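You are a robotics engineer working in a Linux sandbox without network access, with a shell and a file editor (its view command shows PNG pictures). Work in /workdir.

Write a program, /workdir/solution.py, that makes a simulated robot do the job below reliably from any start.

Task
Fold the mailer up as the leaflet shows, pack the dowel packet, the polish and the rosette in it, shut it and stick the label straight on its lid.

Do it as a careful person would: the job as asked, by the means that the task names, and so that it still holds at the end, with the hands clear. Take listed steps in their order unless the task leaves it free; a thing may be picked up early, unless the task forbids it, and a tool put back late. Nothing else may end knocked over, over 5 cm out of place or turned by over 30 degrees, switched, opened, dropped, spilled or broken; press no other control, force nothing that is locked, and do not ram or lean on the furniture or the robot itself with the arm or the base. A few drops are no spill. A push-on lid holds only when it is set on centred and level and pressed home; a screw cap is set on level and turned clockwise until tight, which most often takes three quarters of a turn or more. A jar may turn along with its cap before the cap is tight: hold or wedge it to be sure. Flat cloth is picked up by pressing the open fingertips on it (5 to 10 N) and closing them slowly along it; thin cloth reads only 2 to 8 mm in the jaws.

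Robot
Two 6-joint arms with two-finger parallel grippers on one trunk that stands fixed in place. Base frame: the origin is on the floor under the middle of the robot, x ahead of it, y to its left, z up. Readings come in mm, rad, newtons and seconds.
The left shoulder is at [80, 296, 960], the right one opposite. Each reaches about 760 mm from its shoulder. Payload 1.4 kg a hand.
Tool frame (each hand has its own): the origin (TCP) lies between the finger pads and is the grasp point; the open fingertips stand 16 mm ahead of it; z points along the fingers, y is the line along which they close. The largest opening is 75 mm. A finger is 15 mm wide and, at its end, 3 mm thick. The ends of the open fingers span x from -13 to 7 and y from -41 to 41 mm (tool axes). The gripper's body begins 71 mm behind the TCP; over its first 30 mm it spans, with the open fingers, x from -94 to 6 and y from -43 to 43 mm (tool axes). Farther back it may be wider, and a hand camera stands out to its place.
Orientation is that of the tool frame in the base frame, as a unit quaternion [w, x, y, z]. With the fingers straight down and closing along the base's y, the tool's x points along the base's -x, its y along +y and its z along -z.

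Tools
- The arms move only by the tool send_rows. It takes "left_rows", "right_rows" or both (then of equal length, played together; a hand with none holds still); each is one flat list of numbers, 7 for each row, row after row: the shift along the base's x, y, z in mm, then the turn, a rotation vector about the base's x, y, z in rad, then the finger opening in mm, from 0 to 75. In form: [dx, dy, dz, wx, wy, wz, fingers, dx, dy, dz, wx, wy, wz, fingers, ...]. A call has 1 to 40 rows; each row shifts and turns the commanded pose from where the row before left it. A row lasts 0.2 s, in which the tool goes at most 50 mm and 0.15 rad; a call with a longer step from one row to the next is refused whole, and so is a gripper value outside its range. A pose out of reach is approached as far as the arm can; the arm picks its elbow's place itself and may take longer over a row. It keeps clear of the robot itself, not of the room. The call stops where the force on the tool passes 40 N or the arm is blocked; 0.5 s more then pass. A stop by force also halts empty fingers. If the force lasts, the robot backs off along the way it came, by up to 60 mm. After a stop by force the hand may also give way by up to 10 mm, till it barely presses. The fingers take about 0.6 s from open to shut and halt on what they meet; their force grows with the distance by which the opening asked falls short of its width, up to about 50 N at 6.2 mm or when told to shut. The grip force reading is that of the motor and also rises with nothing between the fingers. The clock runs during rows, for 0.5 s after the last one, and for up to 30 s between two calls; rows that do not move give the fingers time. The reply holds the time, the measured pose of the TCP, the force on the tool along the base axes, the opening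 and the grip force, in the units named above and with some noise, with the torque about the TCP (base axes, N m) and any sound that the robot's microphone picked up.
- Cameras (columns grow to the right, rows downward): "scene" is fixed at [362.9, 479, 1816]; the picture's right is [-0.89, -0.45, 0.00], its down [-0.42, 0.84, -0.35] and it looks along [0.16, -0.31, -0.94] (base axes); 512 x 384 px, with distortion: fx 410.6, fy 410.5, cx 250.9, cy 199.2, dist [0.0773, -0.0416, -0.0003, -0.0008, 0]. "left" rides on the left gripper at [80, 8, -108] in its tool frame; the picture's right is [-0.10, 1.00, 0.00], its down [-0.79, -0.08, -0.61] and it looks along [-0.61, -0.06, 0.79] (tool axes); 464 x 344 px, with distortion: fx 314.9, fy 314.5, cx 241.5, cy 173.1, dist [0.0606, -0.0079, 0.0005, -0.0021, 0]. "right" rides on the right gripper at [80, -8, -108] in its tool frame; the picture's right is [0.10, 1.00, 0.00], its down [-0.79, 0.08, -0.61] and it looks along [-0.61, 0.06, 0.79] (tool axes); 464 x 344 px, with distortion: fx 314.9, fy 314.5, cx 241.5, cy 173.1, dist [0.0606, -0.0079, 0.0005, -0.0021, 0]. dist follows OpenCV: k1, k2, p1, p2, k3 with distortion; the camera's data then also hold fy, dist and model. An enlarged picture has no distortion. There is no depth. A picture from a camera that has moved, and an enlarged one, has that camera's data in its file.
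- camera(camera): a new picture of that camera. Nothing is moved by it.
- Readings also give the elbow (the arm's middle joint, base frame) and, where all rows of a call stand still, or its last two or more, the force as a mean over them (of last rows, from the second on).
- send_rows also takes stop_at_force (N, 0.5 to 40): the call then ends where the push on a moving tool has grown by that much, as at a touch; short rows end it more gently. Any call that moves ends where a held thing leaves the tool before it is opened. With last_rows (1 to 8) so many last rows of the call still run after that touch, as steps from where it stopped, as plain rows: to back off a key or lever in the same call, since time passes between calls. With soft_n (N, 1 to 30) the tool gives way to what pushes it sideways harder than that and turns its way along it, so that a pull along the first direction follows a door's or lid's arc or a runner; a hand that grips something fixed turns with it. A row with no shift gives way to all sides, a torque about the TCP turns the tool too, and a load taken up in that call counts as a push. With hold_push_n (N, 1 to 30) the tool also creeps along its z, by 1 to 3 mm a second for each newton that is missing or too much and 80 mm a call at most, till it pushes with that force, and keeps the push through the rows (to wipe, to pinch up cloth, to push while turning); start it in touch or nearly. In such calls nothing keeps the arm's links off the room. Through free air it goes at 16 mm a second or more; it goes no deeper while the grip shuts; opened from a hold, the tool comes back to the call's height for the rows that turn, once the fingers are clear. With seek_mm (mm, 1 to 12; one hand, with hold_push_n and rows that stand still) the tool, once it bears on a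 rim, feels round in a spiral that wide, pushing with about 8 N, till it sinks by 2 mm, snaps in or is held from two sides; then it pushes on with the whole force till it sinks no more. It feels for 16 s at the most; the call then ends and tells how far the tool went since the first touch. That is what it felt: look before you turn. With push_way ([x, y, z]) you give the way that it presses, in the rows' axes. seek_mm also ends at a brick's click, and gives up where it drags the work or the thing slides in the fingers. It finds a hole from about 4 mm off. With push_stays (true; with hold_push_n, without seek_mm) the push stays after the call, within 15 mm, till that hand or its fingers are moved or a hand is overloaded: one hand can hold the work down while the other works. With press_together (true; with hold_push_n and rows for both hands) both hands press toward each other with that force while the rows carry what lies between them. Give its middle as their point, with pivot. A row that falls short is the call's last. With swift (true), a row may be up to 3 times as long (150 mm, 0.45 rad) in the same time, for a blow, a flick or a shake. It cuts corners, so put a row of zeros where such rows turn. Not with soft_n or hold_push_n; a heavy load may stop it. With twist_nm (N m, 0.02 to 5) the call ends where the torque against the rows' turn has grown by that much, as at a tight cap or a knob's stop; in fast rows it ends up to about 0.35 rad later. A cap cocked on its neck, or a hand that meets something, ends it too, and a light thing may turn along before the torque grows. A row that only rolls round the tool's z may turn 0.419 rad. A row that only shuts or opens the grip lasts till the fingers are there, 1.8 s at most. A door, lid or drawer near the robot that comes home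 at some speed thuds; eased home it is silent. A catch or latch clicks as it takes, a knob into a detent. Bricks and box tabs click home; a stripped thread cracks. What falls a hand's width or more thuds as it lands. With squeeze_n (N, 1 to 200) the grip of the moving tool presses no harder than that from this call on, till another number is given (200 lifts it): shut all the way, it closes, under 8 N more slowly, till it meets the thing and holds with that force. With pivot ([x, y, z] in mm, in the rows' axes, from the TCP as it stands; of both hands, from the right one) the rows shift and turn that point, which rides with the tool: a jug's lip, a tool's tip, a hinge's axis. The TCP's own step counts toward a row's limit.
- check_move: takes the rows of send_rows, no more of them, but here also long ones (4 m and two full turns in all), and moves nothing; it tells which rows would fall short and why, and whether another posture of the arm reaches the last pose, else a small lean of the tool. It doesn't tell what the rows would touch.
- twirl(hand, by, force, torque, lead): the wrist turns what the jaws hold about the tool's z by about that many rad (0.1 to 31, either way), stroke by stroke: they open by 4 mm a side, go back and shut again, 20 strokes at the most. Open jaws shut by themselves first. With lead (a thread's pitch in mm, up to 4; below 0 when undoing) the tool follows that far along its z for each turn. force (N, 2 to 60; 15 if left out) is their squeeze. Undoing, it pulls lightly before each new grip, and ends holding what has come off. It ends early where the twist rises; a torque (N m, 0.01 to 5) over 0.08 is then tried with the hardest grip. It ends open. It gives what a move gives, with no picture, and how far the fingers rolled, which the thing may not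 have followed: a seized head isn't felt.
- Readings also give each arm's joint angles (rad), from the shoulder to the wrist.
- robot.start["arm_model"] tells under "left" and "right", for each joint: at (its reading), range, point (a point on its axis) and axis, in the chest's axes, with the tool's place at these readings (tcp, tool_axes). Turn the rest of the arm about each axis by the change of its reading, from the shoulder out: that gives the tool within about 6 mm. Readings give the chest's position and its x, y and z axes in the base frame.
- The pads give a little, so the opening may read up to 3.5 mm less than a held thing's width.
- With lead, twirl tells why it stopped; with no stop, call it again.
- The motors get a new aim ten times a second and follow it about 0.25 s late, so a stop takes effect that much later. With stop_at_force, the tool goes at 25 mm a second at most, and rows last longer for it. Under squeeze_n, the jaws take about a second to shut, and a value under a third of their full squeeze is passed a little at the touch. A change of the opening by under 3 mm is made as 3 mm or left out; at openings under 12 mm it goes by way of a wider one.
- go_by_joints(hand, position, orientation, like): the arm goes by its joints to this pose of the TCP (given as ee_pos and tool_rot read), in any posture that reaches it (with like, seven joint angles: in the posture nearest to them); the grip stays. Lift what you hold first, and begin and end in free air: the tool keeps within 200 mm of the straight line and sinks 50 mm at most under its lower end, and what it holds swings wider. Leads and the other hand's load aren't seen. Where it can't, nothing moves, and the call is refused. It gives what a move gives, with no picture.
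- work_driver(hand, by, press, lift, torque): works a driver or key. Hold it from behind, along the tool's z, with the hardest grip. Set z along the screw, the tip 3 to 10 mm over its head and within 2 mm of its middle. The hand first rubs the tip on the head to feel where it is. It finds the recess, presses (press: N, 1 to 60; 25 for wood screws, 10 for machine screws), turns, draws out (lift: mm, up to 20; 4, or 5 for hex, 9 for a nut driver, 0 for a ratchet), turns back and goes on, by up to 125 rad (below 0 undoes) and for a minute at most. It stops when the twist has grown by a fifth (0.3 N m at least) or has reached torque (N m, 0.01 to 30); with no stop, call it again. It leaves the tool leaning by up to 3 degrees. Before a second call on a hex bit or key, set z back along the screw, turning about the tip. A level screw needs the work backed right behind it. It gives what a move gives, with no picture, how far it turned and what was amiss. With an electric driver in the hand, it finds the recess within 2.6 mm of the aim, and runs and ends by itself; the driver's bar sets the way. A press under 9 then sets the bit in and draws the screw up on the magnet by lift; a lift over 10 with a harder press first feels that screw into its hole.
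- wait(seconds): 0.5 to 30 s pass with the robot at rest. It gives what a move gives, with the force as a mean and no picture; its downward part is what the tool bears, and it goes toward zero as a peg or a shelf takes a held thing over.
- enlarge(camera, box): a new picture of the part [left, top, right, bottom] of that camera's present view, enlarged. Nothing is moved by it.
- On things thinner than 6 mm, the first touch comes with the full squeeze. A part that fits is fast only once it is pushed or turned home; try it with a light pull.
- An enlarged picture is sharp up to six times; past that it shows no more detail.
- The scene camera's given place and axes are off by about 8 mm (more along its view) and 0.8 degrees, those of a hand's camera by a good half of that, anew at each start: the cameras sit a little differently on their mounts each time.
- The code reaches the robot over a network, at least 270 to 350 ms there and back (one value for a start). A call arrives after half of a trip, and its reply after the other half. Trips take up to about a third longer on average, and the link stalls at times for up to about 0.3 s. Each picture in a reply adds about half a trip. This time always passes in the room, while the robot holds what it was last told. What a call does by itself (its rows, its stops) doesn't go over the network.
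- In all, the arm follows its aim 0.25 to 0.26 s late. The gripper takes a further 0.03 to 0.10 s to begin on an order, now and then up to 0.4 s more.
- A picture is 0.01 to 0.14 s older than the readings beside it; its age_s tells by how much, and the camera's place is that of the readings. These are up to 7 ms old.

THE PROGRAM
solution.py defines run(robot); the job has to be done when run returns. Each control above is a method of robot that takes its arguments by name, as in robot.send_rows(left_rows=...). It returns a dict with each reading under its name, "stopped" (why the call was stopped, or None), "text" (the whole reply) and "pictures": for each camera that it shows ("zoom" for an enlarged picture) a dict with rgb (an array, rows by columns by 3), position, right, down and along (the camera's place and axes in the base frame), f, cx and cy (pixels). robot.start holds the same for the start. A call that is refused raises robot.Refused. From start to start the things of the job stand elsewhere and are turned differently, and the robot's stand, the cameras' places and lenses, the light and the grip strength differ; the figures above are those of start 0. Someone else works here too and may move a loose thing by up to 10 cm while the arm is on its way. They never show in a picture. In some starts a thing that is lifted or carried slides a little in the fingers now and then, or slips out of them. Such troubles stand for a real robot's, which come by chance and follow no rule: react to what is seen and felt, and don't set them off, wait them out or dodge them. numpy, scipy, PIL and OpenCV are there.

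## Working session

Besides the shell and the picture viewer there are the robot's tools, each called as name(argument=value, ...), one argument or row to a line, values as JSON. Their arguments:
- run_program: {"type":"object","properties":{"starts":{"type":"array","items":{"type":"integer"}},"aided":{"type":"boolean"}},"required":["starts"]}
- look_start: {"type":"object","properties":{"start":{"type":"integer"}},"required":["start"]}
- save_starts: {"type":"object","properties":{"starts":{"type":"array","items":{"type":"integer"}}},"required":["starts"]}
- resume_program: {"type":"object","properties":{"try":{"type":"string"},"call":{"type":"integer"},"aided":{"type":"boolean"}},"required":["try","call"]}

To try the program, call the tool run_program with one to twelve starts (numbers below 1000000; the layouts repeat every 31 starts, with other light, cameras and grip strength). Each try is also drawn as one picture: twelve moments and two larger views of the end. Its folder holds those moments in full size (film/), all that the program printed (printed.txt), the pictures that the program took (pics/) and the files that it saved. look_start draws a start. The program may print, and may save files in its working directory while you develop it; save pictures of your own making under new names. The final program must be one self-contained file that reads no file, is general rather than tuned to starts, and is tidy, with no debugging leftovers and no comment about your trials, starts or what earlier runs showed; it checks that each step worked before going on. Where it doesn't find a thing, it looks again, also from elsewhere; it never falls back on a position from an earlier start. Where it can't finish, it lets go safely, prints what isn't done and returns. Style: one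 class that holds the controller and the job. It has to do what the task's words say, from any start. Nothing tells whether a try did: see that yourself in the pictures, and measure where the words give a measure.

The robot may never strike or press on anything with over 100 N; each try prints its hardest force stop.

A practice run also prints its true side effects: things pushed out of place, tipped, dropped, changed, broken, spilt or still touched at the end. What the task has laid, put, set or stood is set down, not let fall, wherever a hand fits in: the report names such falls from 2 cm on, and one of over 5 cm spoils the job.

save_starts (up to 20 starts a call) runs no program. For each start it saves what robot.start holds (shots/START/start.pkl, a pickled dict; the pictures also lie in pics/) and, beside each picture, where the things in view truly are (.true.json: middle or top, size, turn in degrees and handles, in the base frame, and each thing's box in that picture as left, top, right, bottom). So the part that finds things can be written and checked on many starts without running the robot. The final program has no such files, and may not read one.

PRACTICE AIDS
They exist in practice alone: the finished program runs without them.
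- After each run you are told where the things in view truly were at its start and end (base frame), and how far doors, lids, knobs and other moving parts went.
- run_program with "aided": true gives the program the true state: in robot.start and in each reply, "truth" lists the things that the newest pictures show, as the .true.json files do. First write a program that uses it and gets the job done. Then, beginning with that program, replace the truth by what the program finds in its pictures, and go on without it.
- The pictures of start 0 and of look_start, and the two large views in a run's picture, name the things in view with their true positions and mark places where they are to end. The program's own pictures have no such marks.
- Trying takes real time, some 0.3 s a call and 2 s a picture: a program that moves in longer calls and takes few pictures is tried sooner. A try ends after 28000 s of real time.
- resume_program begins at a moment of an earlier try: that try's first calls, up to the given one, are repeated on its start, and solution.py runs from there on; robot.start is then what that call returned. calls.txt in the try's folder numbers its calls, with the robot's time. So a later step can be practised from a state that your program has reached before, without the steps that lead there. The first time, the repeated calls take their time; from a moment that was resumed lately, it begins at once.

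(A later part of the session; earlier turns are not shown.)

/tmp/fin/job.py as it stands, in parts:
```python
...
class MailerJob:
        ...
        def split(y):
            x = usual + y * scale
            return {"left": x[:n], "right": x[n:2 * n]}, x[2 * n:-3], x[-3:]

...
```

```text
truly, at the start (base frame, mm): mailer middle [358.0, 164.0, 741.0], turned -81.0 degrees; dowel packet middle [423.0, -262.0, 750.0], turned -123.0 degrees; mailer inside top [362.0, 164.0, 743.0], turned -81.0 degrees; polish middle [312.0, -166.0, 749.0], turned 142.0 degrees; rosette middle [521.0, -19.0, 749.0], turned 99.0 degrees; label middle [533.0, -146.0, 815.0], turned -72.0 degrees; mailer front wall middle [281.0, 152.0, 741.0], turned to 0.0 degrees (shut 90.0, open 0.0); mailer right front ear middle [299.0, 41.0, 741.0], turned to -0.0 degrees (shut 90.0, open 0.0); mailer right outer wall middle [376.0, 45.0, 741.0], turned to -0.0 degrees (shut 90.0, open 0.0); mailer right inner wall middle [385.0, -13.0, 741.0], turned to 0.0 degrees (shut 90.0, open 0.0); mailer right wall top middle [380.0, 16.0, 741.0], turned to -0.0 degrees (shut 90.0, open 0.0); mailer back wall middle [435.0, 175.0, 741.0], turned to -0.0 degrees (shut 90.0, open 0.0); label feeder middle [574.0, -133.0, 777.0], turned -72.0 degrees; mailer right back ear middle [450.0, 64.0, 741.0], turned to 0.0 degrees (shut 90.0, open 0.0); mailer left front ear middle [265.0, 263.0, 741.0], turned to -0.0 degrees (shut 90.0, open 0.0); mailer left outer wall middle [340.0, 282.0, 741.0], turned to -0.0 degrees (shut 90.0, open 0.0)
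truly, at the end (base frame, mm): mailer inside top [433.0, 211.0, 743.0], turned -108.0 degrees; label middle [424.0, 185.0, 794.0], turned -107.0 degrees; hinge packet middle [455.0, 535.0, 749.0], turned -98.0 degrees
truly, parts that move: mailer front wall turns from 90 (shut) to 0 (open) degrees: 0 at the start, 0 to 144.1 on the way, 89.3 at the end; mailer right front ear turns from 90 (shut) to 0 (open) degrees: -0 at the start, -16.2 to 160.3 on the way, 89.4 at the end; mailer right outer wall turns from 90 (shut) to 0 (open) degrees: -0 at the start, -3.1 to 90.6 on the way, 89.5 at the end; mailer right inner wall turns from 90 (shut) to 0 (open) degrees: 0 at the start, -0.7 to 109.3 on the way, 86.6 at the end; mailer right wall top turns from 90 (shut) to 0 (open) degrees: -0 at the start, -1 to 131.2 on the way, 92.6 at the end; mailer back wall turns from 90 (shut) to 0 (open) degrees: -0 at the start, -0.2 to 140.8 on the way, 91.2 at the end; mailer right back ear turns from 90 (shut) to 0 (open) degrees: 0 at the start, -0.8 to 158.4 on the way, 89.4 at the end; mailer left front ear turns from 90 (shut) to 0 (open) degrees: -0 at the start, -16.2 to 157.5 on the way, 89.4 at the end
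146 s: lift the lid
365 s: tip up the blank
442 s: pull up the back wall
532 s: raise the back wall
748 s: raise the front wall
826 s: turn in the left back ear
902 s: turn in the left front ear
981 s: turn in the right front ear
1151 s: turn in the right back ear
1225 s: set the back wall upright
1287 s: lift the left outer wall
1372 s: lift the left outer wall again
1515 s: crease the left outer wall
1626 s: lift the right outer wall
1813 s: crease the right outer wall
1911 s: set the front wall upright
1983 s: roll the left outer wall
2118 s: lean the lid back
2209 s: roll the right outer wall
2378 s: pack the dowel packet
2442 s: pack the polish
2520 s: pack the rosette
2643 s: fold the tuck
2730 s: fold the left wing
2839 s: fold the right wing
2934 s: fold the right wing again
3031 s: put the tuck in
3152 s: press the lid home
3214 s: take the label

start 129: the program ran to its end; ended at 3427 s after 1023 calls; force stops 0; side effects: none; picture: runs/106_start129/film.png
truly, at the start (base frame, mm): mailer middle [376.0, 270.0, 741.0], turned 148.0 degrees; dowel packet middle [448.0, -356.0, 750.0], turned -155.0 degrees; mailer inside top [374.0, 267.0, 743.0], turned 148.0 degrees; polish middle [374.0, -182.0, 749.0], turned -64.0 degrees; rosette middle [472.0, -220.0, 749.0], turned -156.0 degrees; label middle [546.0, -169.0, 815.0], turned -84.0 degrees; mailer lid middle [295.0, 139.0, 741.0], turned to -0.0 degrees (shut 90.0, open 0.0); mailer tuck flap middle [257.0, 77.0, 741.0], turned to -0.0 degrees (shut 90.0, open 0.0); mailer left lid wing middle [380.0, 85.0, 741.0], turned to 0.0 degrees (shut 90.0, open 0.0); mailer back wall middle [335.0, 204.0, 741.0], turned to -0.0 degrees (shut 90.0, open 0.0); mailer left back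 ear middle [431.0, 146.0, 741.0], turned to 0.0 degrees (shut 90.0, open 0.0); mailer right lid wing middle [208.0, 191.0, 741.0], turned to 0.0 degrees (shut 90.0, open 0.0); mailer right back ear middle [240.0, 264.0, 741.0], turned to 0.0 degrees (shut 90.0, open 0.0); mailer left outer wall middle [478.0, 207.0, 741.0], turned to -0.0 degrees (shut 90.0, open 0.0); mailer left wall top middle [504.0, 191.0, 741.0], turned to -0.0 degrees (shut 90.0, open 0.0); label feeder middle [588.0, -164.0, 777.0], turned -84.0 degrees
truly, at the end (base frame, mm): mailer middle [432.0, 124.0, 741.0], turned -107.0 degrees; mailer inside top [436.0, 123.0, 743.0], turned -107.0 degrees; label middle [424.0, 100.0, 794.0], turned -107.0 degrees; hinge packet middle [455.0, 535.0, 749.0], turned -98.0 degrees; glide packet middle [500.0, 440.0, 750.0], turned -86.0 degrees
truly, parts that move: mailer lid turns from 90 (shut) to 0 (open) degrees: -0 at the start, -28.3 to 91.5 on the way, 91.5 at the end; mailer tuck flap turns from 90 (shut) to 0 (open) degrees: -0 at the start, -4.5 to 120.6 on the way, 88 at the end; mailer left lid wing turns from 90 (shut) to 0 (open) degrees: 0 at the start, 0 to 154.7 on the way, 88.8 at the end; mailer back wall turns from 90 (shut) to 0 (open) degrees: -0 at the start, -0 to 142.6 on the way, 91.2 at the end; mailer left back ear turns from 90 (shut) to 0 (open) degrees: 0 at the start, -13.6 to 162.8 on the way, 89.4 at the end; mailer right lid wing turns from 90 (shut) to 0 (open) degrees: 0 at the start, -1 to 170.1 on the way, 89.8 at the end; mailer right back ear turns from 90 (shut) to 0 (open) degrees: 0 at the start, -0.7 to 157 on the way, 89.4 at the end; mailer left outer wall turns from 90 (shut) to 0 (open) degrees: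 -0 at the start, -2.1 to 91.9 on the way, 89.5 at the end
154 s: lift the lid
376 s: tip up the blank
460 s: pull up the back wall
554 s: raise the back wall
634 s: raise the front wall
731 s: turn in the left front ear
810 s: turn in the left front ear again
977 s: turn in the left back ear
1040 s: turn in the right back ear
1109 s: turn in the right front ear
1188 s: set the back wall upright
1247 s: set the front wall upright
1309 s: lift the left outer wall
1520 s: crease the left outer wall
1614 s: lift the right outer wall
1720 s: crease the right outer wall
1907 s: roll the left outer wall
2080 s: lean the lid back
Setback: the left hand missed its hold.
2130 s: lean the lid back again
Setback: the left hand missed its hold.
2166 s: lean the lid back again
2257 s: roll the right outer wall
2434 s: pack the dowel packet
2501 s: pack the polish
2558 s: pack the polish again
2629 s: pack the rosette
2763 s: fold the tuck
2848 s: fold the left wing
2950 s: fold the right wing
3049 s: put the tuck in
3178 s: press the lid home
3254 s: take the label

start 130: the program ran to its end; ended at 3673 s after 1124 calls; force stops 0; side effects: none; picture: runs/106_start130/film.png
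truly, at the start (base frame, mm): mailer middle [479.0, 314.0, 741.0], turned -74.0 degrees; dowel packet middle [600.0, -232.0, 750.0], turned 17.0 degrees; mailer inside top [483.0, 315.0, 743.0], turned -74.0 degrees; polish middle [555.0, -124.0, 749.0], turned -49.0 degrees; rosette middle [458.0, -257.0, 749.0], turned -39.0 degrees; label middle [646.0, -66.0, 815.0], turned -76.0 degrees; mailer right front ear middle [438.0, 185.0, 741.0], turned to -0.0 degrees (shut 90.0, open 0.0); mailer front wall middle [405.0, 292.0, 741.0], turned to 0.0 degrees (shut 90.0, open 0.0); mailer right outer wall middle [513.0, 199.0, 741.0], turned to -0.0 degrees (shut 90.0, open 0.0); mailer right wall top middle [522.0, 170.0, 741.0], turned to -0.0 degrees (shut 90.0, open 0.0); mailer left front ear middle [374.0, 400.0, 741.0], turned to -0.0 degrees (shut 90.0, open 0.0); mailer right inner wall middle [530.0, 143.0, 741.0], turned to 0.0 degrees (shut 90.0, open 0.0); mailer left outer wall middle [445.0, 429.0, 741.0], turned to -0.0 degrees (shut 90.0, open 0.0); mailer right back ear middle [585.0, 228.0, 741.0], turned to 0.0 degrees (shut 90.0, open 0.0); mailer back wall middle [554.0, 336.0, 741.0], turned to -0.0 degrees (shut 90.0, open 0.0); mailer left wall top middle [437.0, 458.0, 741.0], turned to -0.0 degrees (shut 90.0, open 0.0)
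truly, at the end (base frame, mm): mailer middle [442.0, -52.0, 741.0], turned -69.0 degrees; label middle [448.0, -75.0, 794.0], turned -70.0 degrees
truly, parts that move: mailer right front ear turns from 90 (shut) to 0 (open) degrees: -0 at the start, -0.6 to 154.6 on the way, 89.4 at the end; mailer front wall turns from 90 (shut) to 0 (open) degrees: 0 at the start, 0 to 142.5 on the way, 89.3 at the end; mailer right outer wall turns from 90 (shut) to 0 (open) degrees: -0 at the start, -0 to 92.6 on the way, 89.5 at the end; mailer right wall top turns from 90 (shut) to 0 (open) degrees: -0 at the start, -0.8 to 134.4 on the way, 91.9 at the end; mailer left front ear turns from 90 (shut) to 0 (open) degrees: -0 at the start, -12.3 to 144.4 on the way, 89.4 at the end; mailer right inner wall turns from 90 (shut) to 0 (open) degrees: 0 at the start, -0.9 to 111 on the way, 87.3 at the end; mailer left outer wall turns from 90 (shut) to 0 (open) degrees: -0 at the start, -4.3 to 93.6 on the way, 89.5 at the end; mailer right back ear turns from 90 (shut) to 0 (open) degrees: 0 at the start, -2 to 167.1 on the way, 89.4 at the end
298 s: lift the lid
405 s: tip up the blank
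491 s: pull up the back wall
575 s: raise the back wall
659 s: raise the front wall
748 s: turn in the left front ear
855 s: turn in the left front ear again
960 s: turn in the left front ear again
1151 s: turn in the left back ear
1226 s: turn in the right back ear
1293 s: turn in the right front ear
1368 s: set the back wall upright
1446 s: set the front wall upright
1513 s: lift the left outer wall
1590 s: crease the left outer wall
1690 s: lift the right outer wall
1820 s: lift the right outer wall again
1950 s: lift the right outer wall again
2051 s: set the back wall upright again
2127 s: crease the right outer wall
2226 s: set the front wall upright again
2306 s: roll the left outer wall
2435 s: lean the lid back
2543 s: roll the right outer wall
2664 s: pack the dowel packet
2734 s: pack the polish
2807 s: pack the rosette
2936 s: fold the tuck
3026 s: fold the left wing
3120 s: fold the left wing again
3213 s: fold the right wing
3322 s: put the tuck in
3444 s: press the lid home
3508 s: take the label

start 131: the program ran to its end; ended at 2503 s after 723 calls; force stops 0; side effects: none; picture: runs/106_start131/film.png
truly, at the start (base frame, mm): mailer middle [377.0, 279.0, 741.0], turned -87.0 degrees; dowel packet middle [465.0, -73.0, 750.0], turned -103.0 degrees; mailer inside top [381.0, 279.0, 743.0], turned -87.0 degrees; polish middle [536.0, -162.0, 749.0], turned 150.0 degrees; rosette middle [645.0, -182.0, 749.0], turned -112.0 degrees; label middle [571.0, 14.0, 815.0], turned -123.0 degrees; mailer right outer wall middle [383.0, 159.0, 741.0], turned to -0.0 degrees (shut 90.0, open 0.0); mailer right front ear middle [306.0, 163.0, 741.0], turned to -0.0 degrees (shut 90.0, open 0.0); mailer right wall top middle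 [384.0, 129.0, 741.0], turned to 0.0 degrees (shut 90.0, open 0.0); mailer right inner wall middle [386.0, 100.0, 741.0], turned to 0.0 degrees (shut 90.0, open 0.0); mailer front wall middle [300.0, 275.0, 741.0], turned to -0.0 degrees (shut 90.0, open 0.0); mailer right back ear middle [459.0, 170.0, 741.0], turned to 0.0 degrees (shut 90.0, open 0.0); mailer back wall middle [456.0, 282.0, 741.0], turned to -0.0 degrees (shut 90.0, open 0.0); mailer right lid wing middle [537.0, 185.0, 741.0], turned to 0.0 degrees (shut 90.0, open 0.0); mailer left front ear middle [296.0, 388.0, 741.0], turned to -0.0 degrees (shut 90.0, open 0.0); mailer lid middle [532.0, 286.0, 741.0], turned to -0.0 degrees (shut 90.0, open 0.0)
truly, at the end (base frame, mm): mailer middle [451.0, 49.0, 741.0], turned -99.0 degrees; mailer inside top [455.0, 48.0, 743.0], turned -99.0 degrees; polish middle [536.0, -162.0, 749.0], turned 150.0 degrees; rosette middle [645.0, -182.0, 749.0], turned -112.0 degrees; label middle [571.0, 14.0, 815.0], turned -123.0 degrees; hinge packet middle [505.0, 585.0, 749.0], turned -98.0 degrees; glide packet middle [550.0, 490.0, 750.0], turned -86.0 degrees
truly, parts that move: mailer right outer wall turns from 90 (shut) to 0 (open) degrees: -0 at the start, -0.1 to 91.1 on the way, 89.5 at the end; mailer right front ear turns from 90 (shut) to 0 (open) degrees: -0 at the start, -15.9 to 165.9 on the way, 89.4 at the end; mailer right wall top turns from 90 (shut) to 0 (open) degrees: 0 at the start, -0.4 to 137.6 on the way, 80.2 at the end; mailer right inner wall turns from 90 (shut) to 0 (open) degrees: 0 at the start, -1.5 to 110.3 on the way, 98.9 at the end; mailer front wall turns from 90 (shut) to 0 (open) degrees: -0 at the start, -0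 to 144.1 on the way, 89.2 at the end; mailer right back ear turns from 90 (shut) to 0 (open) degrees: 0 at the start, -17.3 to 163.9 on the way, 89.4 at the end; mailer back wall turns from 90 (shut) to 0 (open) degrees: -0 at the start, -0 to 144.3 on the way, 89.2 at the end; mailer right lid wing turns from 90 (shut) to 0 (open) degrees: 0 at the start, 0 to 0.8 on the way, 0.7 at the end
259 s: lift the lid
369 s: tip up the blank
454 s: pull up the back wall
634 s: raise the back wall
1125 s: raise the front wall
1214 s: turn in the left back ear
1285 s: turn in the left front ear
1357 s: turn in the right back ear
1441 s: turn in the right front ear
1515 s: set the back wall upright
1577 s: set the front wall upright
1643 s: lift the left outer wall
1736 s: crease the left outer wall
1837 s: lift the right outer wall
1944 s: crease the right outer wall
2053 s: roll the left outer wall
2156 s: roll the right outer wall
Setback: the dowel packet cannot be found.
Setback: the dowel packet is out of reach.
Setback: the dowel packet is out of reach.
Setback: the dowel packet is out of reach.
Setback: the dowel packet is out of reach.
Setback: the dowel packet is out of reach.
Setback: the dowel packet is out of reach.
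Setback: the dowel packet is out of reach.
Setback: the dowel packet is out of reach.
Not done: pack the dowel packet, pack the polish, pack the rosette, shut the mailer, take the label, lay it on the lid, press it on, because the dowel packet is out of reach.

start 132: the program ran to its end; ended at 3174 s after 989 calls; force stops 0; side effects: none; picture: runs/106_start132/film.png
truly, at the start (base frame, mm): mailer middle [457.0, 168.0, 741.0], turned -176.0 degrees; dowel packet middle [451.0, -295.0, 750.0], turned 147.0 degrees; mailer inside top [457.0, 164.0, 743.0], turned -176.0 degrees; polish middle [580.0, -364.0, 749.0], turned 58.0 degrees; rosette middle [368.0, -238.0, 749.0], turned 17.0 degrees; label middle [565.0, -171.0, 815.0], turned -86.0 degrees; mailer right inner wall middle [278.0, 155.0, 741.0], turned to -0.0 degrees (shut 90.0, open 0.0); mailer right wall top middle [307.0, 157.0, 741.0], turned to -0.0 degrees (shut 90.0, open 0.0); mailer right back ear middle [350.0, 84.0, 741.0], turned to 0.0 degrees (shut 90.0, open 0.0); mailer right outer wall middle [337.0, 160.0, 741.0], turned to -0.0 degrees (shut 90.0, open 0.0); mailer right lid wing middle [367.0, 6.0, 741.0], turned to 0.0 degrees (shut 90.0, open 0.0); mailer right front ear middle [339.0, 237.0, 741.0], turned to -0.0 degrees (shut 90.0, open 0.0); mailer back wall middle [462.0, 90.0, 741.0], turned to -0.0 degrees (shut 90.0, open 0.0); mailer lid middle [468.0, 14.0, 741.0], turned to -0.0 degrees (shut 90.0, open 0.0); mailer front wall middle [451.0, 246.0, 741.0], turned to 0.0 degrees (shut 90.0, open 0.0); mailer tuck flap middle [473.0, -58.0, 741.0], turned to -0.0 degrees (shut 90.0, open 0.0)
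truly, at the end (base frame, mm): mailer middle [401.0, 109.0, 741.0], turned -118.0 degrees; mailer inside top [404.0, 107.0, 743.0], turned -118.0 degrees; label middle [387.0, 88.0, 794.0], turned -118.0 degrees; hinge packet middle [505.0, 535.0, 749.0], turned -98.0 degrees; glide packet middle [550.0, 440.0, 750.0], turned -86.0 degrees
truly, parts that move: mailer right inner wall turns from 90 (shut) to 0 (open) degrees: -0 at the start, -0 to 109.9 on the way, 90 at the end; mailer right wall top turns from 90 (shut) to 0 (open) degrees: -0 at the start, -0.3 to 143.3 on the way, 89.3 at the end; mailer right back ear turns from 90 (shut) to 0 (open) degrees: 0 at the start, -12.9 to 161.1 on the way, 89.4 at the end; mailer right outer wall turns from 90 (shut) to 0 (open) degrees: -0 at the start, -0 to 92.3 on the way, 89.5 at the end; mailer right lid wing turns from 90 (shut) to 0 (open) degrees: 0 at the start, -1.6 to 172 on the way, 93.1 at the end; mailer right front ear turns from 90 (shut) to 0 (open) degrees: -0 at the start, -6.1 to 160.3 on the way, 89.4 at the end; mailer back wall turns from 90 (shut) to 0 (open) degrees: -0 at the start, -0 to 142.3 on the way, 91.2 at the end; mailer lid turns from 90 (shut) to 0 (open) degrees: -0 at the start, -5.2 to 91.5 on the way, 91.5 at the end
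148 s: lift the lid
227 s: lift the lid again
311 s: tip up the blank
396 s: pull up the back wall
588 s: raise the back wall
821 s: raise the front wall
909 s: raise the front wall again
993 s: raise the front wall again
1072 s: turn in the left back ear
1147 s: turn in the left front ear
1216 s: turn in the right front ear
1363 s: turn in the right back ear
1445 s: turn in the right back ear again
1536 s: set the back wall upright
1601 s: lift the left outer wall
1674 s: crease the left outer wall
1775 s: lift the right outer wall
1855 s: crease the right outer wall
1964 s: roll the left outer wall
2083 s: roll the right outer wall
2207 s: pack the dowel packet
2284 s: pack the polish
2367 s: pack the rosette
2499 s: fold the tuck
2593 s: fold the left wing
2695 s: fold the right wing
2800 s: put the tuck in
2932 s: press the lid home
2999 s: take the label

start 133: the program ran to its end; ended at 3196 s after 993 calls; force stops 0; side effects: none; picture: runs/106_start133/film.png
truly, at the start (base frame, mm): mailer middle [497.0, 270.0, 741.0], turned -110.0 degrees; dowel packet middle [436.0, -54.0, 750.0], turned -161.0 degrees; mailer inside top [501.0, 269.0, 743.0], turned -110.0 degrees; polish middle [465.0, -309.0, 749.0], turned -31.0 degrees; rosette middle [579.0, -40.0, 749.0], turned -16.0 degrees; label middle [675.0, -72.0, 815.0], turned -120.0 degrees; mailer right front ear middle [387.0, 190.0, 741.0], turned to -0.0 degrees (shut 90.0, open 0.0); mailer right inner wall middle [437.0, 102.0, 741.0], turned to 0.0 degrees (shut 90.0, open 0.0); mailer right wall top middle [447.0, 129.0, 741.0], turned to -0.0 degrees (shut 90.0, open 0.0); mailer right outer wall middle [457.0, 157.0, 741.0], turned to -0.0 degrees (shut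 90.0, open 0.0); mailer front wall middle [424.0, 296.0, 741.0], turned to 0.0 degrees (shut 90.0, open 0.0); mailer right back ear middle [531.0, 138.0, 741.0], turned to 0.0 degrees (shut 90.0, open 0.0); mailer back wall middle [571.0, 244.0, 741.0], turned to -0.0 degrees (shut 90.0, open 0.0); mailer right lid wing middle [609.0, 122.0, 741.0], turned to 0.0 degrees (shut 90.0, open 0.0); mailer left front ear middle [463.0, 401.0, 741.0], turned to -0.0 degrees (shut 90.0, open 0.0); mailer left outer wall middle [538.0, 383.0, 741.0], turned to -0.0 degrees (shut 90.0, open 0.0)
truly, at the end (base frame, mm): label middle [440.0, 65.0, 794.0], turned -138.0 degrees; hinge packet middle [555.0, 585.0, 749.0], turned -98.0 degrees
truly, parts that move: mailer right front ear turns from 90 (shut) to 0 (open) degrees: -0 at the start, -3.8 to 162.5 on the way, 89.4 at the end; mailer right inner wall turns from 90 (shut) to 0 (open) degrees: 0 at the start, -0.2 to 109.2 on the way, 85.3 at the end; mailer right wall top turns from 90 (shut) to 0 (open) degrees: -0 at the start, -0.6 to 131.9 on the way, 93.9 at the end; mailer right outer wall turns from 90 (shut) to 0 (open) degrees: -0 at the start, -0.1 to 92.1 on the way, 89.5 at the end; mailer front wall turns from 90 (shut) to 0 (open) degrees: 0 at the start, 0 to 144.2 on the way, 89.3 at the end; mailer right back ear turns from 90 (shut) to 0 (open) degrees: 0 at the start, -0.7 to 166.3 on the way, 89.4 at the end; mailer back wall turns from 90 (shut) to 0 (open) degrees: -0 at the start, -0.2 to 142.3 on the way, 91.2 at the end; mailer right lid wing turns from 90 (shut) to 0 (open) degrees: 0 at the start, 0 to 169.6 on the way, 89.6 at the end
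316 s: lift the lid
432 s: tip up the blank
519 s: pull up the back wall
623 s: raise the back wall
714 s: raise the front wall
799 s: turn in the left front ear
974 s: turn in the left back ear
1054 s: turn in the right back ear
1124 s: turn in the right front ear
1199 s: set the back wall upright
1267 s: set the front wall upright
1338 s: lift the left outer wall
1421 s: crease the left outer wall
1595 s: lift the right outer wall
1671 s: crease the right outer wall
1783 s: roll the left outer wall
1911 s: lean the lid back
Setback: the left hand missed its hold.
1937 s: lean the lid back again
2021 s: roll the right outer wall
2218 s: pack the dowel packet
2298 s: pack the polish
2373 s: pack the rosette
2505 s: fold the tuck
2598 s: fold the left wing
2697 s: fold the right wing
Setback: the left hand missed its hold.
2728 s: fold the right wing again
Setback: the left hand missed its hold.
2751 s: fold the right wing again
2843 s: put the tuck in
2970 s: press the lid home
3032 s: take the label

start 134: the program ran to its end; ended at 4514 s after 1383 calls; force stops 1, the hardest at 40 N; side effects: none; picture: runs/106_start134/film.png
truly, at the start (base frame, mm): mailer middle [402.0, 280.0, 741.0], turned -7.0 degrees; dowel packet middle [433.0, -173.0, 750.0], turned -64.0 degrees; mailer inside top [403.0, 284.0, 743.0], turned -7.0 degrees; polish middle [339.0, -17.0, 749.0], turned 37.0 degrees; rosette middle [326.0, -126.0, 749.0], turned -133.0 degrees; label middle [412.0, 25.0, 815.0], turned -93.0 degrees; mailer left front ear middle [281.0, 218.0, 741.0], turned to -0.0 degrees (shut 90.0, open 0.0); label feeder middle [455.0, 23.0, 777.0], turned -93.0 degrees; mailer front wall middle [392.0, 203.0, 741.0], turned to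 0.0 degrees (shut 90.0, open 0.0); mailer left outer wall middle [283.0, 295.0, 741.0], turned to -0.0 degrees (shut 90.0, open 0.0); mailer left wall top middle [254.0, 299.0, 741.0], turned to -0.0 degrees (shut 90.0, open 0.0); mailer left inner wall middle [225.0, 303.0, 741.0], turned to -0.0 degrees (shut 90.0, open 0.0); mailer left back ear middle [301.0, 370.0, 741.0], turned to 0.0 degrees (shut 90.0, open 0.0); mailer back wall middle [412.0, 358.0, 741.0], turned to -0.0 degrees (shut 90.0, open 0.0); mailer right front ear middle [504.0, 190.0, 741.0], turned to -0.0 degrees (shut 90.0, open 0.0); mailer right outer wall middle [521.0, 265.0, 741.0], turned to -0.0 degrees (shut 90.0, open 0.0)
truly, at the end (base frame, mm): mailer middle [398.0, 299.0, 741.0], turned -119.0 degrees; mailer inside top [402.0, 297.0, 743.0], turned -119.0 degrees; label middle [387.0, 277.0, 794.0], turned -118.0 degrees; mailer front wall middle [353.0, 323.0, 768.0], turned to 89.3 degrees (shut 90.0, open 0.0); mailer left front ear middle [415.0, 392.0, 767.0], turned to 89.4 degrees (shut 90.0, open 0.0); mailer tuck flap middle [355.0, 322.0, 767.0], turned to 88.0 degrees (shut 90.0, open 0.0); hinge packet middle [405.0, 685.0, 749.0], turned -98.0 degrees; glide packet middle [450.0, 590.0, 750.0], turned -86.0 degrees; mailer left wall top middle [441.0, 378.0, 795.0], turned to 78.9 degrees (shut 90.0, open 0.0); mailer left lid wing middle [438.0, 371.0, 773.0], turned to 88.8 degrees (shut 90.0, open 0.0); mailer left inner wall middle [440.0, 375.0, 770.0], turned to 100.2 degrees (shut 90.0, open 0.0); mailer left outer wall middle [443.0, 381.0, 768.0], turned to 89.6 degrees (shut 90.0, open 0.0); mailer lid middle [399.0, 298.0, 792.0], turned to 91.5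 degrees (shut 90.0, open 0.0); mailer right front ear middle [329.0, 234.0, 767.0], turned to 89.4 degrees (shut 90.0, open 0.0); mailer right wall top middle [355.0, 219.0, 795.0], turned to 86.9 degrees (shut 90.0, open 0.0); mailer right lid wing middle [360.0, 227.0, 773.0], turned to 93.2 degrees (shut 90.0, open 0.0)
truly, parts that move: mailer left front ear turns from 90 (shut) to 0 (open) degrees: -0 at the start, -13.1 to 151.3 on the way, 89.4 at the end; mailer front wall turns from 90 (shut) to 0 (open) degrees: 0 at the start, 0 to 142.9 on the way, 89.3 at the end; mailer left outer wall turns from 90 (shut) to 0 (open) degrees: -0 at the start, -0 to 91.8 on the way, 89.6 at the end; mailer left wall top turns from 90 (shut) to 0 (open) degrees: -0 at the start, -0.1 to 130 on the way, 78.9 at the end; mailer left inner wall turns from 90 (shut) to 0 (open) degrees: -0 at the start, -0.2 to 114.1 on the way, 100.2 at the end; mailer left back ear turns from 90 (shut) to 0 (open) degrees: 0 at the start, -13.4 to 161.4 on the way, 89.4 at the end; mailer back wall turns from 90 (shut) to 0 (open) degrees: -0 at the start, -0 to 142.6 on the way, 91.2 at the end; mailer right front ear turns from 90 (shut) to 0 (open) degrees: -0 at the start, -0.8 to 163.7 on the way, 89.4 at the end
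155 s: lift the lid
242 s: lift the lid again
335 s: tip up the blank
426 s: pull up the back wall
816 s: raise the back wall
1081 s: raise the front wall
1273 s: turn in the left front ear
1371 s: turn in the right back ear
1461 s: turn in the right front ear
1639 s: turn in the left back ear
1711 s: set the back wall upright
1848 s: lift the left outer wall
1920 s: crease the left outer wall
2029 s: lift the right outer wall
2243 s: crease the right outer wall
2344 s: set the front wall upright
2485 s: set the back wall upright again
2623 s: roll the left outer wall
2784 s: lean the lid back
2977 s: roll the right outer wall
3195 s: pack the dowel packet
3263 s: pack the polish
3327 s: pack the rosette
3369 s: pack the rosette again
3415 s: pack the rosette again
3703 s: fold the tuck
3856 s: fold the tuck again
3937 s: fold the left wing
4046 s: fold the right wing
4155 s: put the tuck in
4267 s: press the lid home
4330 s: take the label

start 135: the program ran to its end; ended at 4045 s after 1191 calls; force stops 0; side effects: none; picture: runs/106_start135/film.png
truly, at the start (base frame, mm): mailer middle [466.0, 89.0, 741.0], turned -127.0 degrees; dowel packet middle [456.0, -343.0, 750.0], turned -110.0 degrees; mailer inside top [469.0, 87.0, 743.0], turned -127.0 degrees; polish middle [267.0, -242.0, 749.0], turned -14.0 degrees; rosette middle [278.0, -345.0, 749.0], turned 148.0 degrees; label middle [375.0, -181.0, 815.0], turned -98.0 degrees; mailer right front ear middle [338.0, 44.0, 741.0], turned to -0.0 degrees (shut 90.0, open 0.0); mailer right inner wall middle [359.0, -55.0, 741.0], turned to 0.0 degrees (shut 90.0, open 0.0); mailer right wall top middle [377.0, -31.0, 741.0], turned to -0.0 degrees (shut 90.0, open 0.0);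 mailer right outer wall middle [394.0, -7.0, 741.0], turned to -0.0 degrees (shut 90.0, open 0.0); label feeder middle [417.0, -187.0, 777.0], turned -98.0 degrees; mailer front wall middle [403.0, 135.0, 741.0], turned to 0.0 degrees (shut 90.0, open 0.0); mailer right back ear middle [461.0, -47.0, 741.0], turned to 0.0 degrees (shut 90.0, open 0.0); mailer back wall middle [529.0, 42.0, 741.0], turned to -0.0 degrees (shut 90.0, open 0.0); mailer right lid wing middle [530.0, -85.0, 741.0], turned to 0.0 degrees (shut 90.0, open 0.0); mailer left front ear middle [471.0, 225.0, 741.0], turned to -0.0 degrees (shut 90.0, open 0.0)
truly, at the end (base frame, mm): mailer middle [432.0, 147.0, 741.0], turned -115.0 degrees; mailer inside top [435.0, 146.0, 743.0], turned -115.0 degrees; label middle [421.0, 124.0, 794.0], turned -114.0 degrees; hinge packet middle [405.0, 485.0, 749.0], turned -98.0 degrees; glide packet middle [450.0, 390.0, 750.0], turned -86.0 degrees
truly, parts that move: mailer right front ear turns from 90 (shut) to 0 (open) degrees: -0 at the start, -0.9 to 160.7 on the way, 89.4 at the end; mailer right inner wall turns from 90 (shut) to 0 (open) degrees: 0 at the start, -1.6 to 121.9 on the way, 97.6 at the end; mailer right wall top turns from 90 (shut) to 0 (open) degrees: -0 at the start, -0 to 134.4 on the way, 81.6 at the end; mailer right outer wall turns from 90 (shut) to 0 (open) degrees: -0 at the start, -0 to 94.5 on the way, 89.5 at the end; mailer front wall turns from 90 (shut) to 0 (open) degrees: 0 at the start, 0 to 141.9 on the way, 89.3 at the end; mailer right back ear turns from 90 (shut) to 0 (open) degrees: 0 at the start, -0.9 to 159.8 on the way, 89.5 at the end; mailer back wall turns from 90 (shut) to 0 (open) degrees: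 -0 at the start, -0 to 141.9 on the way, 91.2 at the end; mailer right lid wing turns from 90 (shut) to 0 (open) degrees: 0 at the start, -1.4 to 166.3 on the way, 88.8 at the end
335 s: lift the lid
440 s: tip up the blank
530 s: pull up the back wall
620 s: raise the back wall
798 s: raise the front wall
891 s: turn in the left back ear
972 s: turn in the left front ear
1052 s: turn in the right front ear
1233 s: turn in the right back ear
1307 s: set the back wall upright
1373 s: lift the left outer wall
1444 s: lift the right outer wall
1633 s: crease the left outer wall
1734 s: crease the right outer wall
1846 s: set the front wall upright
1922 s: roll the right outer wall
2161 s: lean the lid back
2268 s: set the back wall upright again
2440 s: roll the left outer wall
2559 s: lean the lid back again
2636 s: roll the right outer wall again
2758 s: pack the dowel packet
2830 s: pack the polish
2906 s: pack the rosette
3050 s: fold the tuck
3135 s: fold the left wing
3247 s: fold the left wing again
Setback: the right hand missed its hold.
3348 s: fold the tuck again
3425 s: fold the left wing again
3528 s: fold the right wing
3628 s: put the tuck in
3744 s: press the lid home
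3828 s: take the label

start 136: the program ran to its end; ended at 3104 s after 956 calls; force stops 0; side effects: none; picture: runs/106_start136/film.png
truly, at the start (base frame, mm): mailer middle [434.0, 270.0, 741.0], turned -122.0 degrees; dowel packet middle [520.0, -202.0, 750.0], turned -15.0 degrees; mailer inside top [437.0, 268.0, 743.0], turned -122.0 degrees; polish middle [445.0, -51.0, 749.0], turned 147.0 degrees; rosette middle [403.0, -236.0, 749.0], turned -21.0 degrees; label middle [590.0, -43.0, 815.0], turned -66.0 degrees; mailer right outer wall middle [371.0, 168.0, 741.0], turned to -0.0 degrees (shut 90.0, open 0.0); mailer right front ear middle [310.0, 215.0, 741.0], turned to -0.0 degrees (shut 90.0, open 0.0); mailer right wall top middle [355.0, 143.0, 741.0], turned to -0.0 degrees (shut 90.0, open 0.0); mailer right inner wall middle [340.0, 118.0, 741.0], turned to 0.0 degrees (shut 90.0, open 0.0); mailer right back ear middle [440.0, 135.0, 741.0], turned to 0.0 degrees (shut 90.0, open 0.0); mailer front wall middle [368.0, 311.0, 741.0], turned to 0.0 degrees (shut 90.0, open 0.0); mailer back wall middle [501.0, 229.0, 741.0], turned to -0.0 degrees (shut 90.0, open 0.0); mailer right lid wing middle [513.0, 103.0, 741.0], turned to 0.0 degrees (shut 90.0, open 0.0); mailer lid middle [566.0, 189.0, 741.0], turned to -0.0 degrees (shut 90.0, open 0.0); mailer left front ear middle [428.0, 406.0, 741.0], turned to -0.0 degrees (shut 90.0, open 0.0)
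truly, at the end (base frame, mm): mailer middle [409.0, 139.0, 741.0], turned -123.0 degrees; mailer inside top [412.0, 137.0, 743.0], turned -123.0 degrees; label middle [394.0, 118.0, 794.0], turned -123.0 degrees; hinge packet middle [505.0, 635.0, 749.0], turned -98.0 degrees; glide packet middle [550.0, 540.0, 750.0], turned -86.0 degrees
truly, parts that move: mailer right outer wall turns from 90 (shut) to 0 (open) degrees: -0 at the start, -0 to 92.5 on the way, 89.5 at the end; mailer right front ear turns from 90 (shut) to 0 (open) degrees: -0 at the start, -1.9 to 156.3 on the way, 89.4 at the end; mailer right wall top turns from 90 (shut) to 0 (open) degrees: -0 at the start, -0 to 129.8 on the way, 94.7 at the end; mailer right inner wall turns from 90 (shut) to 0 (open) degrees: 0 at the start, -1.5 to 110.1 on the way, 84.5 at the end; mailer right back ear turns from 90 (shut) to 0 (open) degrees: 0 at the start, -2.2 to 167.3 on the way, 89.4 at the end; mailer front wall turns from 90 (shut) to 0 (open) degrees: 0 at the start, 0 to 143.4 on the way, 89.3 at the end; mailer back wall turns from 90 (shut) to 0 (open) degrees: -0 at the start, -0.4 to 143.6 on the way, 91.2 at the end; mailer right lid wing turns from 90 (shut) to 0 (open) degrees: 0 at the start, 0 to 160.8 on the way, 88.8 at the end
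242 s: lift the lid
321 s: tip up the blank
408 s: pull up the back wall
506 s: raise the back wall
596 s: raise the front wall
688 s: turn in the left front ear
874 s: turn in the left back ear
956 s: turn in the right back ear
1023 s: turn in the right front ear
1094 s: set the back wall upright
1155 s: set the front wall upright
1212 s: lift the left outer wall
1283 s: lift the right outer wall
1476 s: crease the left outer wall
1570 s: crease the right outer wall
1672 s: set the front wall upright again
1746 s: roll the left outer wall
1864 s: lean the lid back
Setback: the left hand missed its hold.
1890 s: lean the lid back again
Setback: the left hand missed its hold.
1918 s: lean the lid back again
2010 s: roll the right outer wall
2197 s: pack the dowel packet
2265 s: pack the polish
2336 s: pack the rosette
2473 s: fold the tuck
2566 s: fold the left wing
2673 s: fold the right wing
2768 s: put the tuck in
2877 s: press the lid home
2948 s: take the label
```

```bash
cd /workdir/runs/106_start131; ls; ls pics | wc -l; ls pics | tail -70 | grep png | tr '\n' ' '; tail -75 calls.txt | cut -c1-110
```

```text
calls.txt
film
film.png
pics
printed.txt
solution.py
328
724_right.png 727_right.png 730_zoom.png 731_zoom.png 732_scene.png 734_right.png 736_zoom.png 737_zoom.png 738_scene.png 740_right.png 742_zoom.png 743_zoom.png 744_scene.png 746_right.png 748_zoom.png 749_zoom.png 750_scene.png 752_right.png 754_zoom.png 755_zoom.png 756_scene.png 758_right.png 760_zoom.png 761_zoom.png 762_scene.png 764_right.png 766_right.png 768_zoom.png 769_zoom.png 770_scene.png 772_right.png 774_zoom.png 775_zoom.png 776_scene.png 778_right.png 649 2255.0 s send_rows
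650 2262.3 s send_rows
651 2262.7 s enlarge
652 2271.8 s send_rows
653 2272.1 s camera
654 2282.6 s send_rows
655 2283.0 s enlarge
656 2283.5 s camera
657 2289.7 s send_rows
658 2290.1 s camera
659 2293.2 s send_rows
660 2293.5 s camera
661 2297.2 s send_rows
662 2297.6 s camera
663 2300.7 s send_rows
664 2301.0 s camera
665 2304.5 s send_rows
666 2304.9 s camera
667 2307.9 s send_rows
668 2308.3 s camera
669 2317.4 s send_rows
670 2318.8 s send_rows
671 2319.2 s camera
672 2328.3 s send_rows
673 2330.2 s send_rows
674 2330.6 s enlarge
675 2332.4 s enlarge
676 2333.0 s camera
677 2339.2 s send_rows
678 2339.5 s camera
679 2351.0 s send_rows
680 2351.3 s enlarge
681 2353.5 s enlarge
682 2354.0 s camera
683 2360.5 s send_rows
684 2360.8 s camera
685 2373.6 s send_rows
686 2374.0 s enlarge
687 2376.2 s enlarge
688 2376.8 s camera
689 2383.2 s send_rows
690 2383.5 s camera
691 2395.2 s send_rows
692 2395.5 s enlarge
693 2397.4 s enlarge
694 2397.9 s camera
695 2404.2 s send_rows
696 2404.5 s camera
697 2415.4 s send_rows
698 2415.8 s enlarge
699 2417.7 s enlarge
700 2418.3 s camera
701 2424.6 s send_rows
702 2425.0 s camera
703 2436.6 s send_rows
704 2436.9 s enlarge
705 2438.6 s enlarge
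706 2439.2 s camera
707 2445.4 s send_rows
708 2445.8 s camera
709 2448.9 s send_rows
710 2449.3 s camera
711 2460.5 s send_rows
712 2460.9 s enlarge
713 2462.8 s enlarge
714 2463.4 s camera
715 2469.9 s send_rows
716 2470.2 s camera
717 2481.4 s send_rows
718 2481.7 s enlarge
719 2484.1 s enlarge
720 2484.6 s camera
721 2490.9 s send_rows
722 2491.3 s camera
723 2502.8 s send_rows
```

View /workdir/runs/106_start131/film.png

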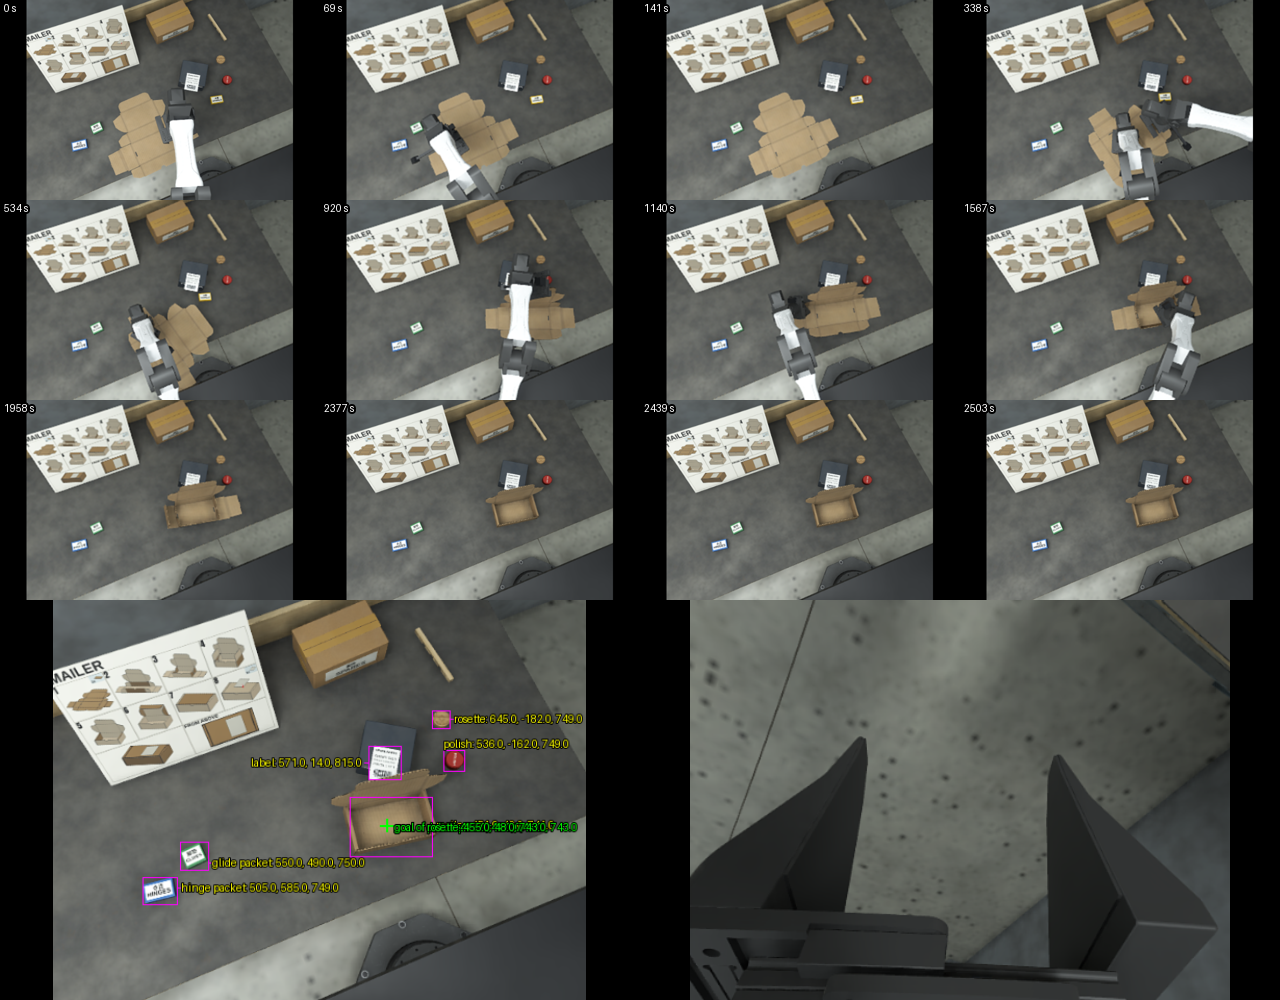

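```bash
cd /workdir/dev; cat > /tmp/m.py <<'EOF'
import cv2,numpy as np,sys,glob
run,names,cols,w=sys.argv[1],sys.argv[2].split(','),int(sys.argv[3]),int(sys.argv[4]);T=[]
for n in names:
    r,k=(n.split(':') if ':' in n else (run,n));f=glob.glob(f'/workdir/runs/{r}/pics/{k}_*.png')[0];im=cv2.resize(cv2.imread(f),(w,w*3//4));cv2.putText(im,n,(4,16),0,.55,(0,255,255),1);T.append(im)
T+=[0*T[0]]*(-len(T)%cols);cv2.imwrite('/workdir/pics/a.png',np.vstack([np.hstack(T[i:i+cols]) for i in range(0,len(T),cols)]))
EOF
ls /workdir/runs/106_start131/pics | grep png | tr '\n' ' '; python3 /tmp/m.py 106_start131 724,727,734,740,746,764 3 440; sed -n "/def pack_work(/,/^    def /p;/def grips(/,/^    def /p;/def better_spot(/,/^    def /p" src/60_fold.py src/70_do.py src/50_plan.py; grep -n "def .*grip" src/*.py; cat /workdir/runs/106_start131/pics/734_right.json
```

```text
000_left.png 000_right.png 000_scene.png 004_scene.png 005_zoom.png 006_scene.png 007_scene.png 010_left.png 013_left.png 016_left.png 019_left.png 022_left.png 025_left.png 027_left.png 030_left.png 032_left.png 035_left.png 038_zoom.png 042_right.png 045_right.png 047_right.png 050_right.png 052_right.png 055_right.png 057_right.png 060_right.png 062_right.png 065_right.png 068_zoom.png 069_scene.png 070_scene.png 071_zoom.png 072_scene.png 075_left.png 097_zoom.png 101_left.png 106_left.png 111_right.png 131_zoom.png 133_right.png 137_left.png 141_right.png 157_zoom.png 160_right.png 163_left.png 168_right.png 169_zoom.png 190_zoom.png 191_scene.png 193_left.png 213_zoom.png 215_left.png 219_right.png 246_zoom.png 247_scene.png 249_left.png 261_zoom.png 263_right.png 275_zoom.png 276_scene.png 278_left.png 294_zoom.png 295_zoom.png 296_zoom.png 297_scene.png 299_left.png 315_zoom.png 316_zoom.png 317_zoom.png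 319_left.png 327_zoom.png 328_zoom.png 329_zoom.png 331_left.png 338_zoom.png 339_zoom.png 340_zoom.png 342_left.png 348_right.png 372_zoom.png 374_right.png 381_left.png 398_zoom.png 401_right.png 406_left.png 423_zoom.png 425_left.png 430_right.png 450_zoom.png 452_left.png 456_right.png 457_zoom.png 475_zoom.png 477_left.png 481_right.png 495_zoom.png 497_left.png 502_right.png 513_zoom.png 517_right.png 521_left.png 539_zoom.png 541_left.png 546_right.png 550_left.png 574_zoom.png 576_left.png 580_left.png 584_right.png 602_zoom.png 605_right.png 610_left.png 614_right.png 638_zoom.png 640_right.png 645_right.png 649_left.png 671_zoom.png 673_left.png 680_right.png 707_zoom.png 709_left.png 711_zoom.png 712_scene.png 714_right.png 716_right.png 718_right.png 720_right.png 722_right.png 724_right.png 727_right.png 730_zoom.png 731_zoom.png 732_scene.png 734_right.png 736_zoom.png 737_zoom.png 738_scene.png 740_right.png 742_zoom.png 743_zoom.png 744_scene.png 746_right.png 748_zoom.png 749_zoom.png 750_scene.png 752_right.png 754_zoom.png 755_zoom.png 756_scene.png 758_right.png 760_zoom.png 761_zoom.png 762_scene.png 764_right.png 766_right.png 768_zoom.png 769_zoom.png 770_scene.png 772_right.png 774_zoom.png 775_zoom.png 776_scene.png 778_right.png     def grips(self, hand, name, middle, leans=range(10, 61, 5), least=2):
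        """Headings and leans in which a hand can take a thing that stands at a place, with their room to spare."""
        found = np.array(list(product(self.things[name]["yaw"] + np.arange(0, 360, 90 if THINGS[name][1] else 7.5), leans)))
        tips, Rs = (np.array(part) for part in zip(*(grip_pose(middle, *grip) for grip in found)))
        q, slack = self.solve(hand, np.stack([tips, tips + 70 * Z], 1), Rs[:, None])
        self.map_room(without=name)
        gaps = self.gaps(self.balls(hand, q, 72.0), *self.surroundings(hand)[:2]) + 9 * (np.arange(len(RADII)) < 6)
        self.map_room()
        spare = np.minimum(gaps.min((1, 2)), np.where(slack.min(1) > 0.06, 60 * slack.min(1) - 3, -np.inf))
        return found[spare > least], np.minimum(spare[spare > least], 10)

    def better_spot(self, name):
    def better_spot(self, name):
        """A hand and a grip that take a hemmed-in or far thing, a spot where it is easy to take, and the grip there."""
        middle, (card, place, _) = self.things[name]["middle"], self.surroundings("right")
        takes = [(spare, hand, grip) for hand in SIDES for grip, spare in zip(*self.grips(hand, name, middle, range(-30, 61, 5), -5))]
        spots, (M, origin) = GRID[::8, ::8].reshape(-1, 3), box_frame(place)
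        room = np.minimum(self.clearance(spots + 10 * Z), card.query((spots - origin) @ M)[0])
        spots = spots[(room > 60) & (spots[:, 0] > self.edge + 50)]
        spots = spots[np.argsort(np.linalg.norm(spots - (middle + vec(420, -200, TABLE)) / 2, axis=1))[:30]]
        for spot in sorted(spots, key=lambda spot: -len(self.grips("right", name, spot, least=8)[0])):
            for _, hand, grip in sorted(takes, key=lambda take: -take[0])[:4]:
                if len(there := self.grips(hand, name, spot, grip[1:], 4)[0]):
                    return hand, grip, spot, there[np.abs(wrap(there[:, 0] - grip[0])).argmin()]
        raise Failure(f"the {name} is out of reach")

    def pack_work(self, angles, name):
    def pack_work(self, angles, name):
        """The right hand, leaning away from the lid, sets a thing down in the tray, clear of what is packed.

        There is no such work if the hand cannot take the thing in that way."""
        (length, width, _), rng = THINGS[name], np.random.default_rng(2)
        grips, spare = self.grips("right", name, self.things[name]["middle"])
        if not len(grips):
            return None
        card, packed = cKDTree(card_points(angles)), cKDTree(np.concatenate([[1e3 * Z], *self.packed.values()]))

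        def script(x, y, heading, lean, grip, yaw):
            tip, R = grip_pose((x, y), heading, lean, CARD + 1 + length / 2 * abs(sin(lean - grip[1])))
            opening = (length if abs(cos(yaw - heading)) > 0.5 or not width else width) + 9
            return [stop(tip + share * (Z - lean / 90 * Y), R, opening) for share in (95, 65, 40, 20, 0)]

        choices, (corner, outward) = [], np.array(SPOTS[name])
        for n, scatter in zip(rng.integers(len(grips), size=2500), rng.choice((1, 12), 2500, p=(0.6, 0.4))):
            *offset, heading, lean = rng.normal((0, 0, 0, grips[n, 1]), (4 * scatter, 3 * scatter, 9 if width else 20, 8))
            yaw = heading + self.things[name]["yaw"] - grips[n, 0]
            x, y = corner + offset - outward * block((0, 0), THINGS[name], yaw)[:, :2].max(0)
            settings = x, y, heading, lean, grips[n], yaw
            way, body = script(*settings), block((x, y), THINGS[name], yaw) + (CARD - TABLE) * Z
            balls = np.array([s["tip"] + (HAND[:, :3] + np.outer(HAND[:, 3], Y) * s["opening"] / 2) @ s["R"].T for s in way])
            over_floor = balls[..., 2] > 15
            gap = min((card.query(balls)[0] - HAND[:, 4])[over_floor].min(), (packed.query(balls)[0] - HAND[:, 4]).min() + 3,
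                      packed.query(body)[0].min() - 3, *(np.r_[73, 50] - body[:, :2].max(0)), *(body[:, :2].min(0) + [73, 41]))
            if gap > 0 and abs(lean - grips[n, 1]) < 16:
                choices.append((15 - 2 * min(gap, 5) - spare[n] / 2 + abs(lean - grips[n, 1]) / 5 + np.hypot(*offset) / 2
                                + bool(width) * abs(heading) / 4, *settings))
        if not choices:
            raise Failure(f"there is no room for the {name}")
        choices.sort(key=lambda choice: choice[0])
        choices = [choice for choice in choices[:120] if choice[0] < choices[0][0] + 10]
        return dict(self.lay_out(angles, ["base"], script, choices), hands={"right": True})

    def peel_way(self, tilt, lean, flip):
src/10_head.py:183:def grip_pose(middle, heading, lean, floor=TABLE):
src/50_plan.py:188:        def within_reach(hand, grip, some):
src/60_fold.py:330:    def grips(self, hand, name, middle, leans=range(10, 61, 5), least=2):
src/60_fold.py:365:        def script(x, y, heading, lean, grip, yaw):
src/60_fold.py:398:    def lay_way(side, grip, reach=OVERHANG, aside=0.0, skew=0.0):
src/60_fold.py:408:    def label_grips(self):
src/60_fold.py:420:    def label_work(self, angles, grips):
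src/70_do.py:223:    def fetch(self, hand, name, grip):
src/70_do.py:244:    def put_down(self, hand, spot, grip):
src/70_do.py:276:    def peel(self, hand, grip):
src/70_do.py:361:    def slide(self, hand, grip, path):
{"position": [451.0, -165.4, 975.2], "right": [0.8322, 0.3867, 0.3973], "down": [0.4686, -0.8736, -0.1316], "along": [0.2962, 0.2956, -0.9082], "f": 314.9, "cx": 241.5, "cy": 173.1, "fy": 314.5, "dist": [0.0606, -0.0079, 0.0005, -0.0021, 0], "model": "radial", "age_s": 0.115}
```

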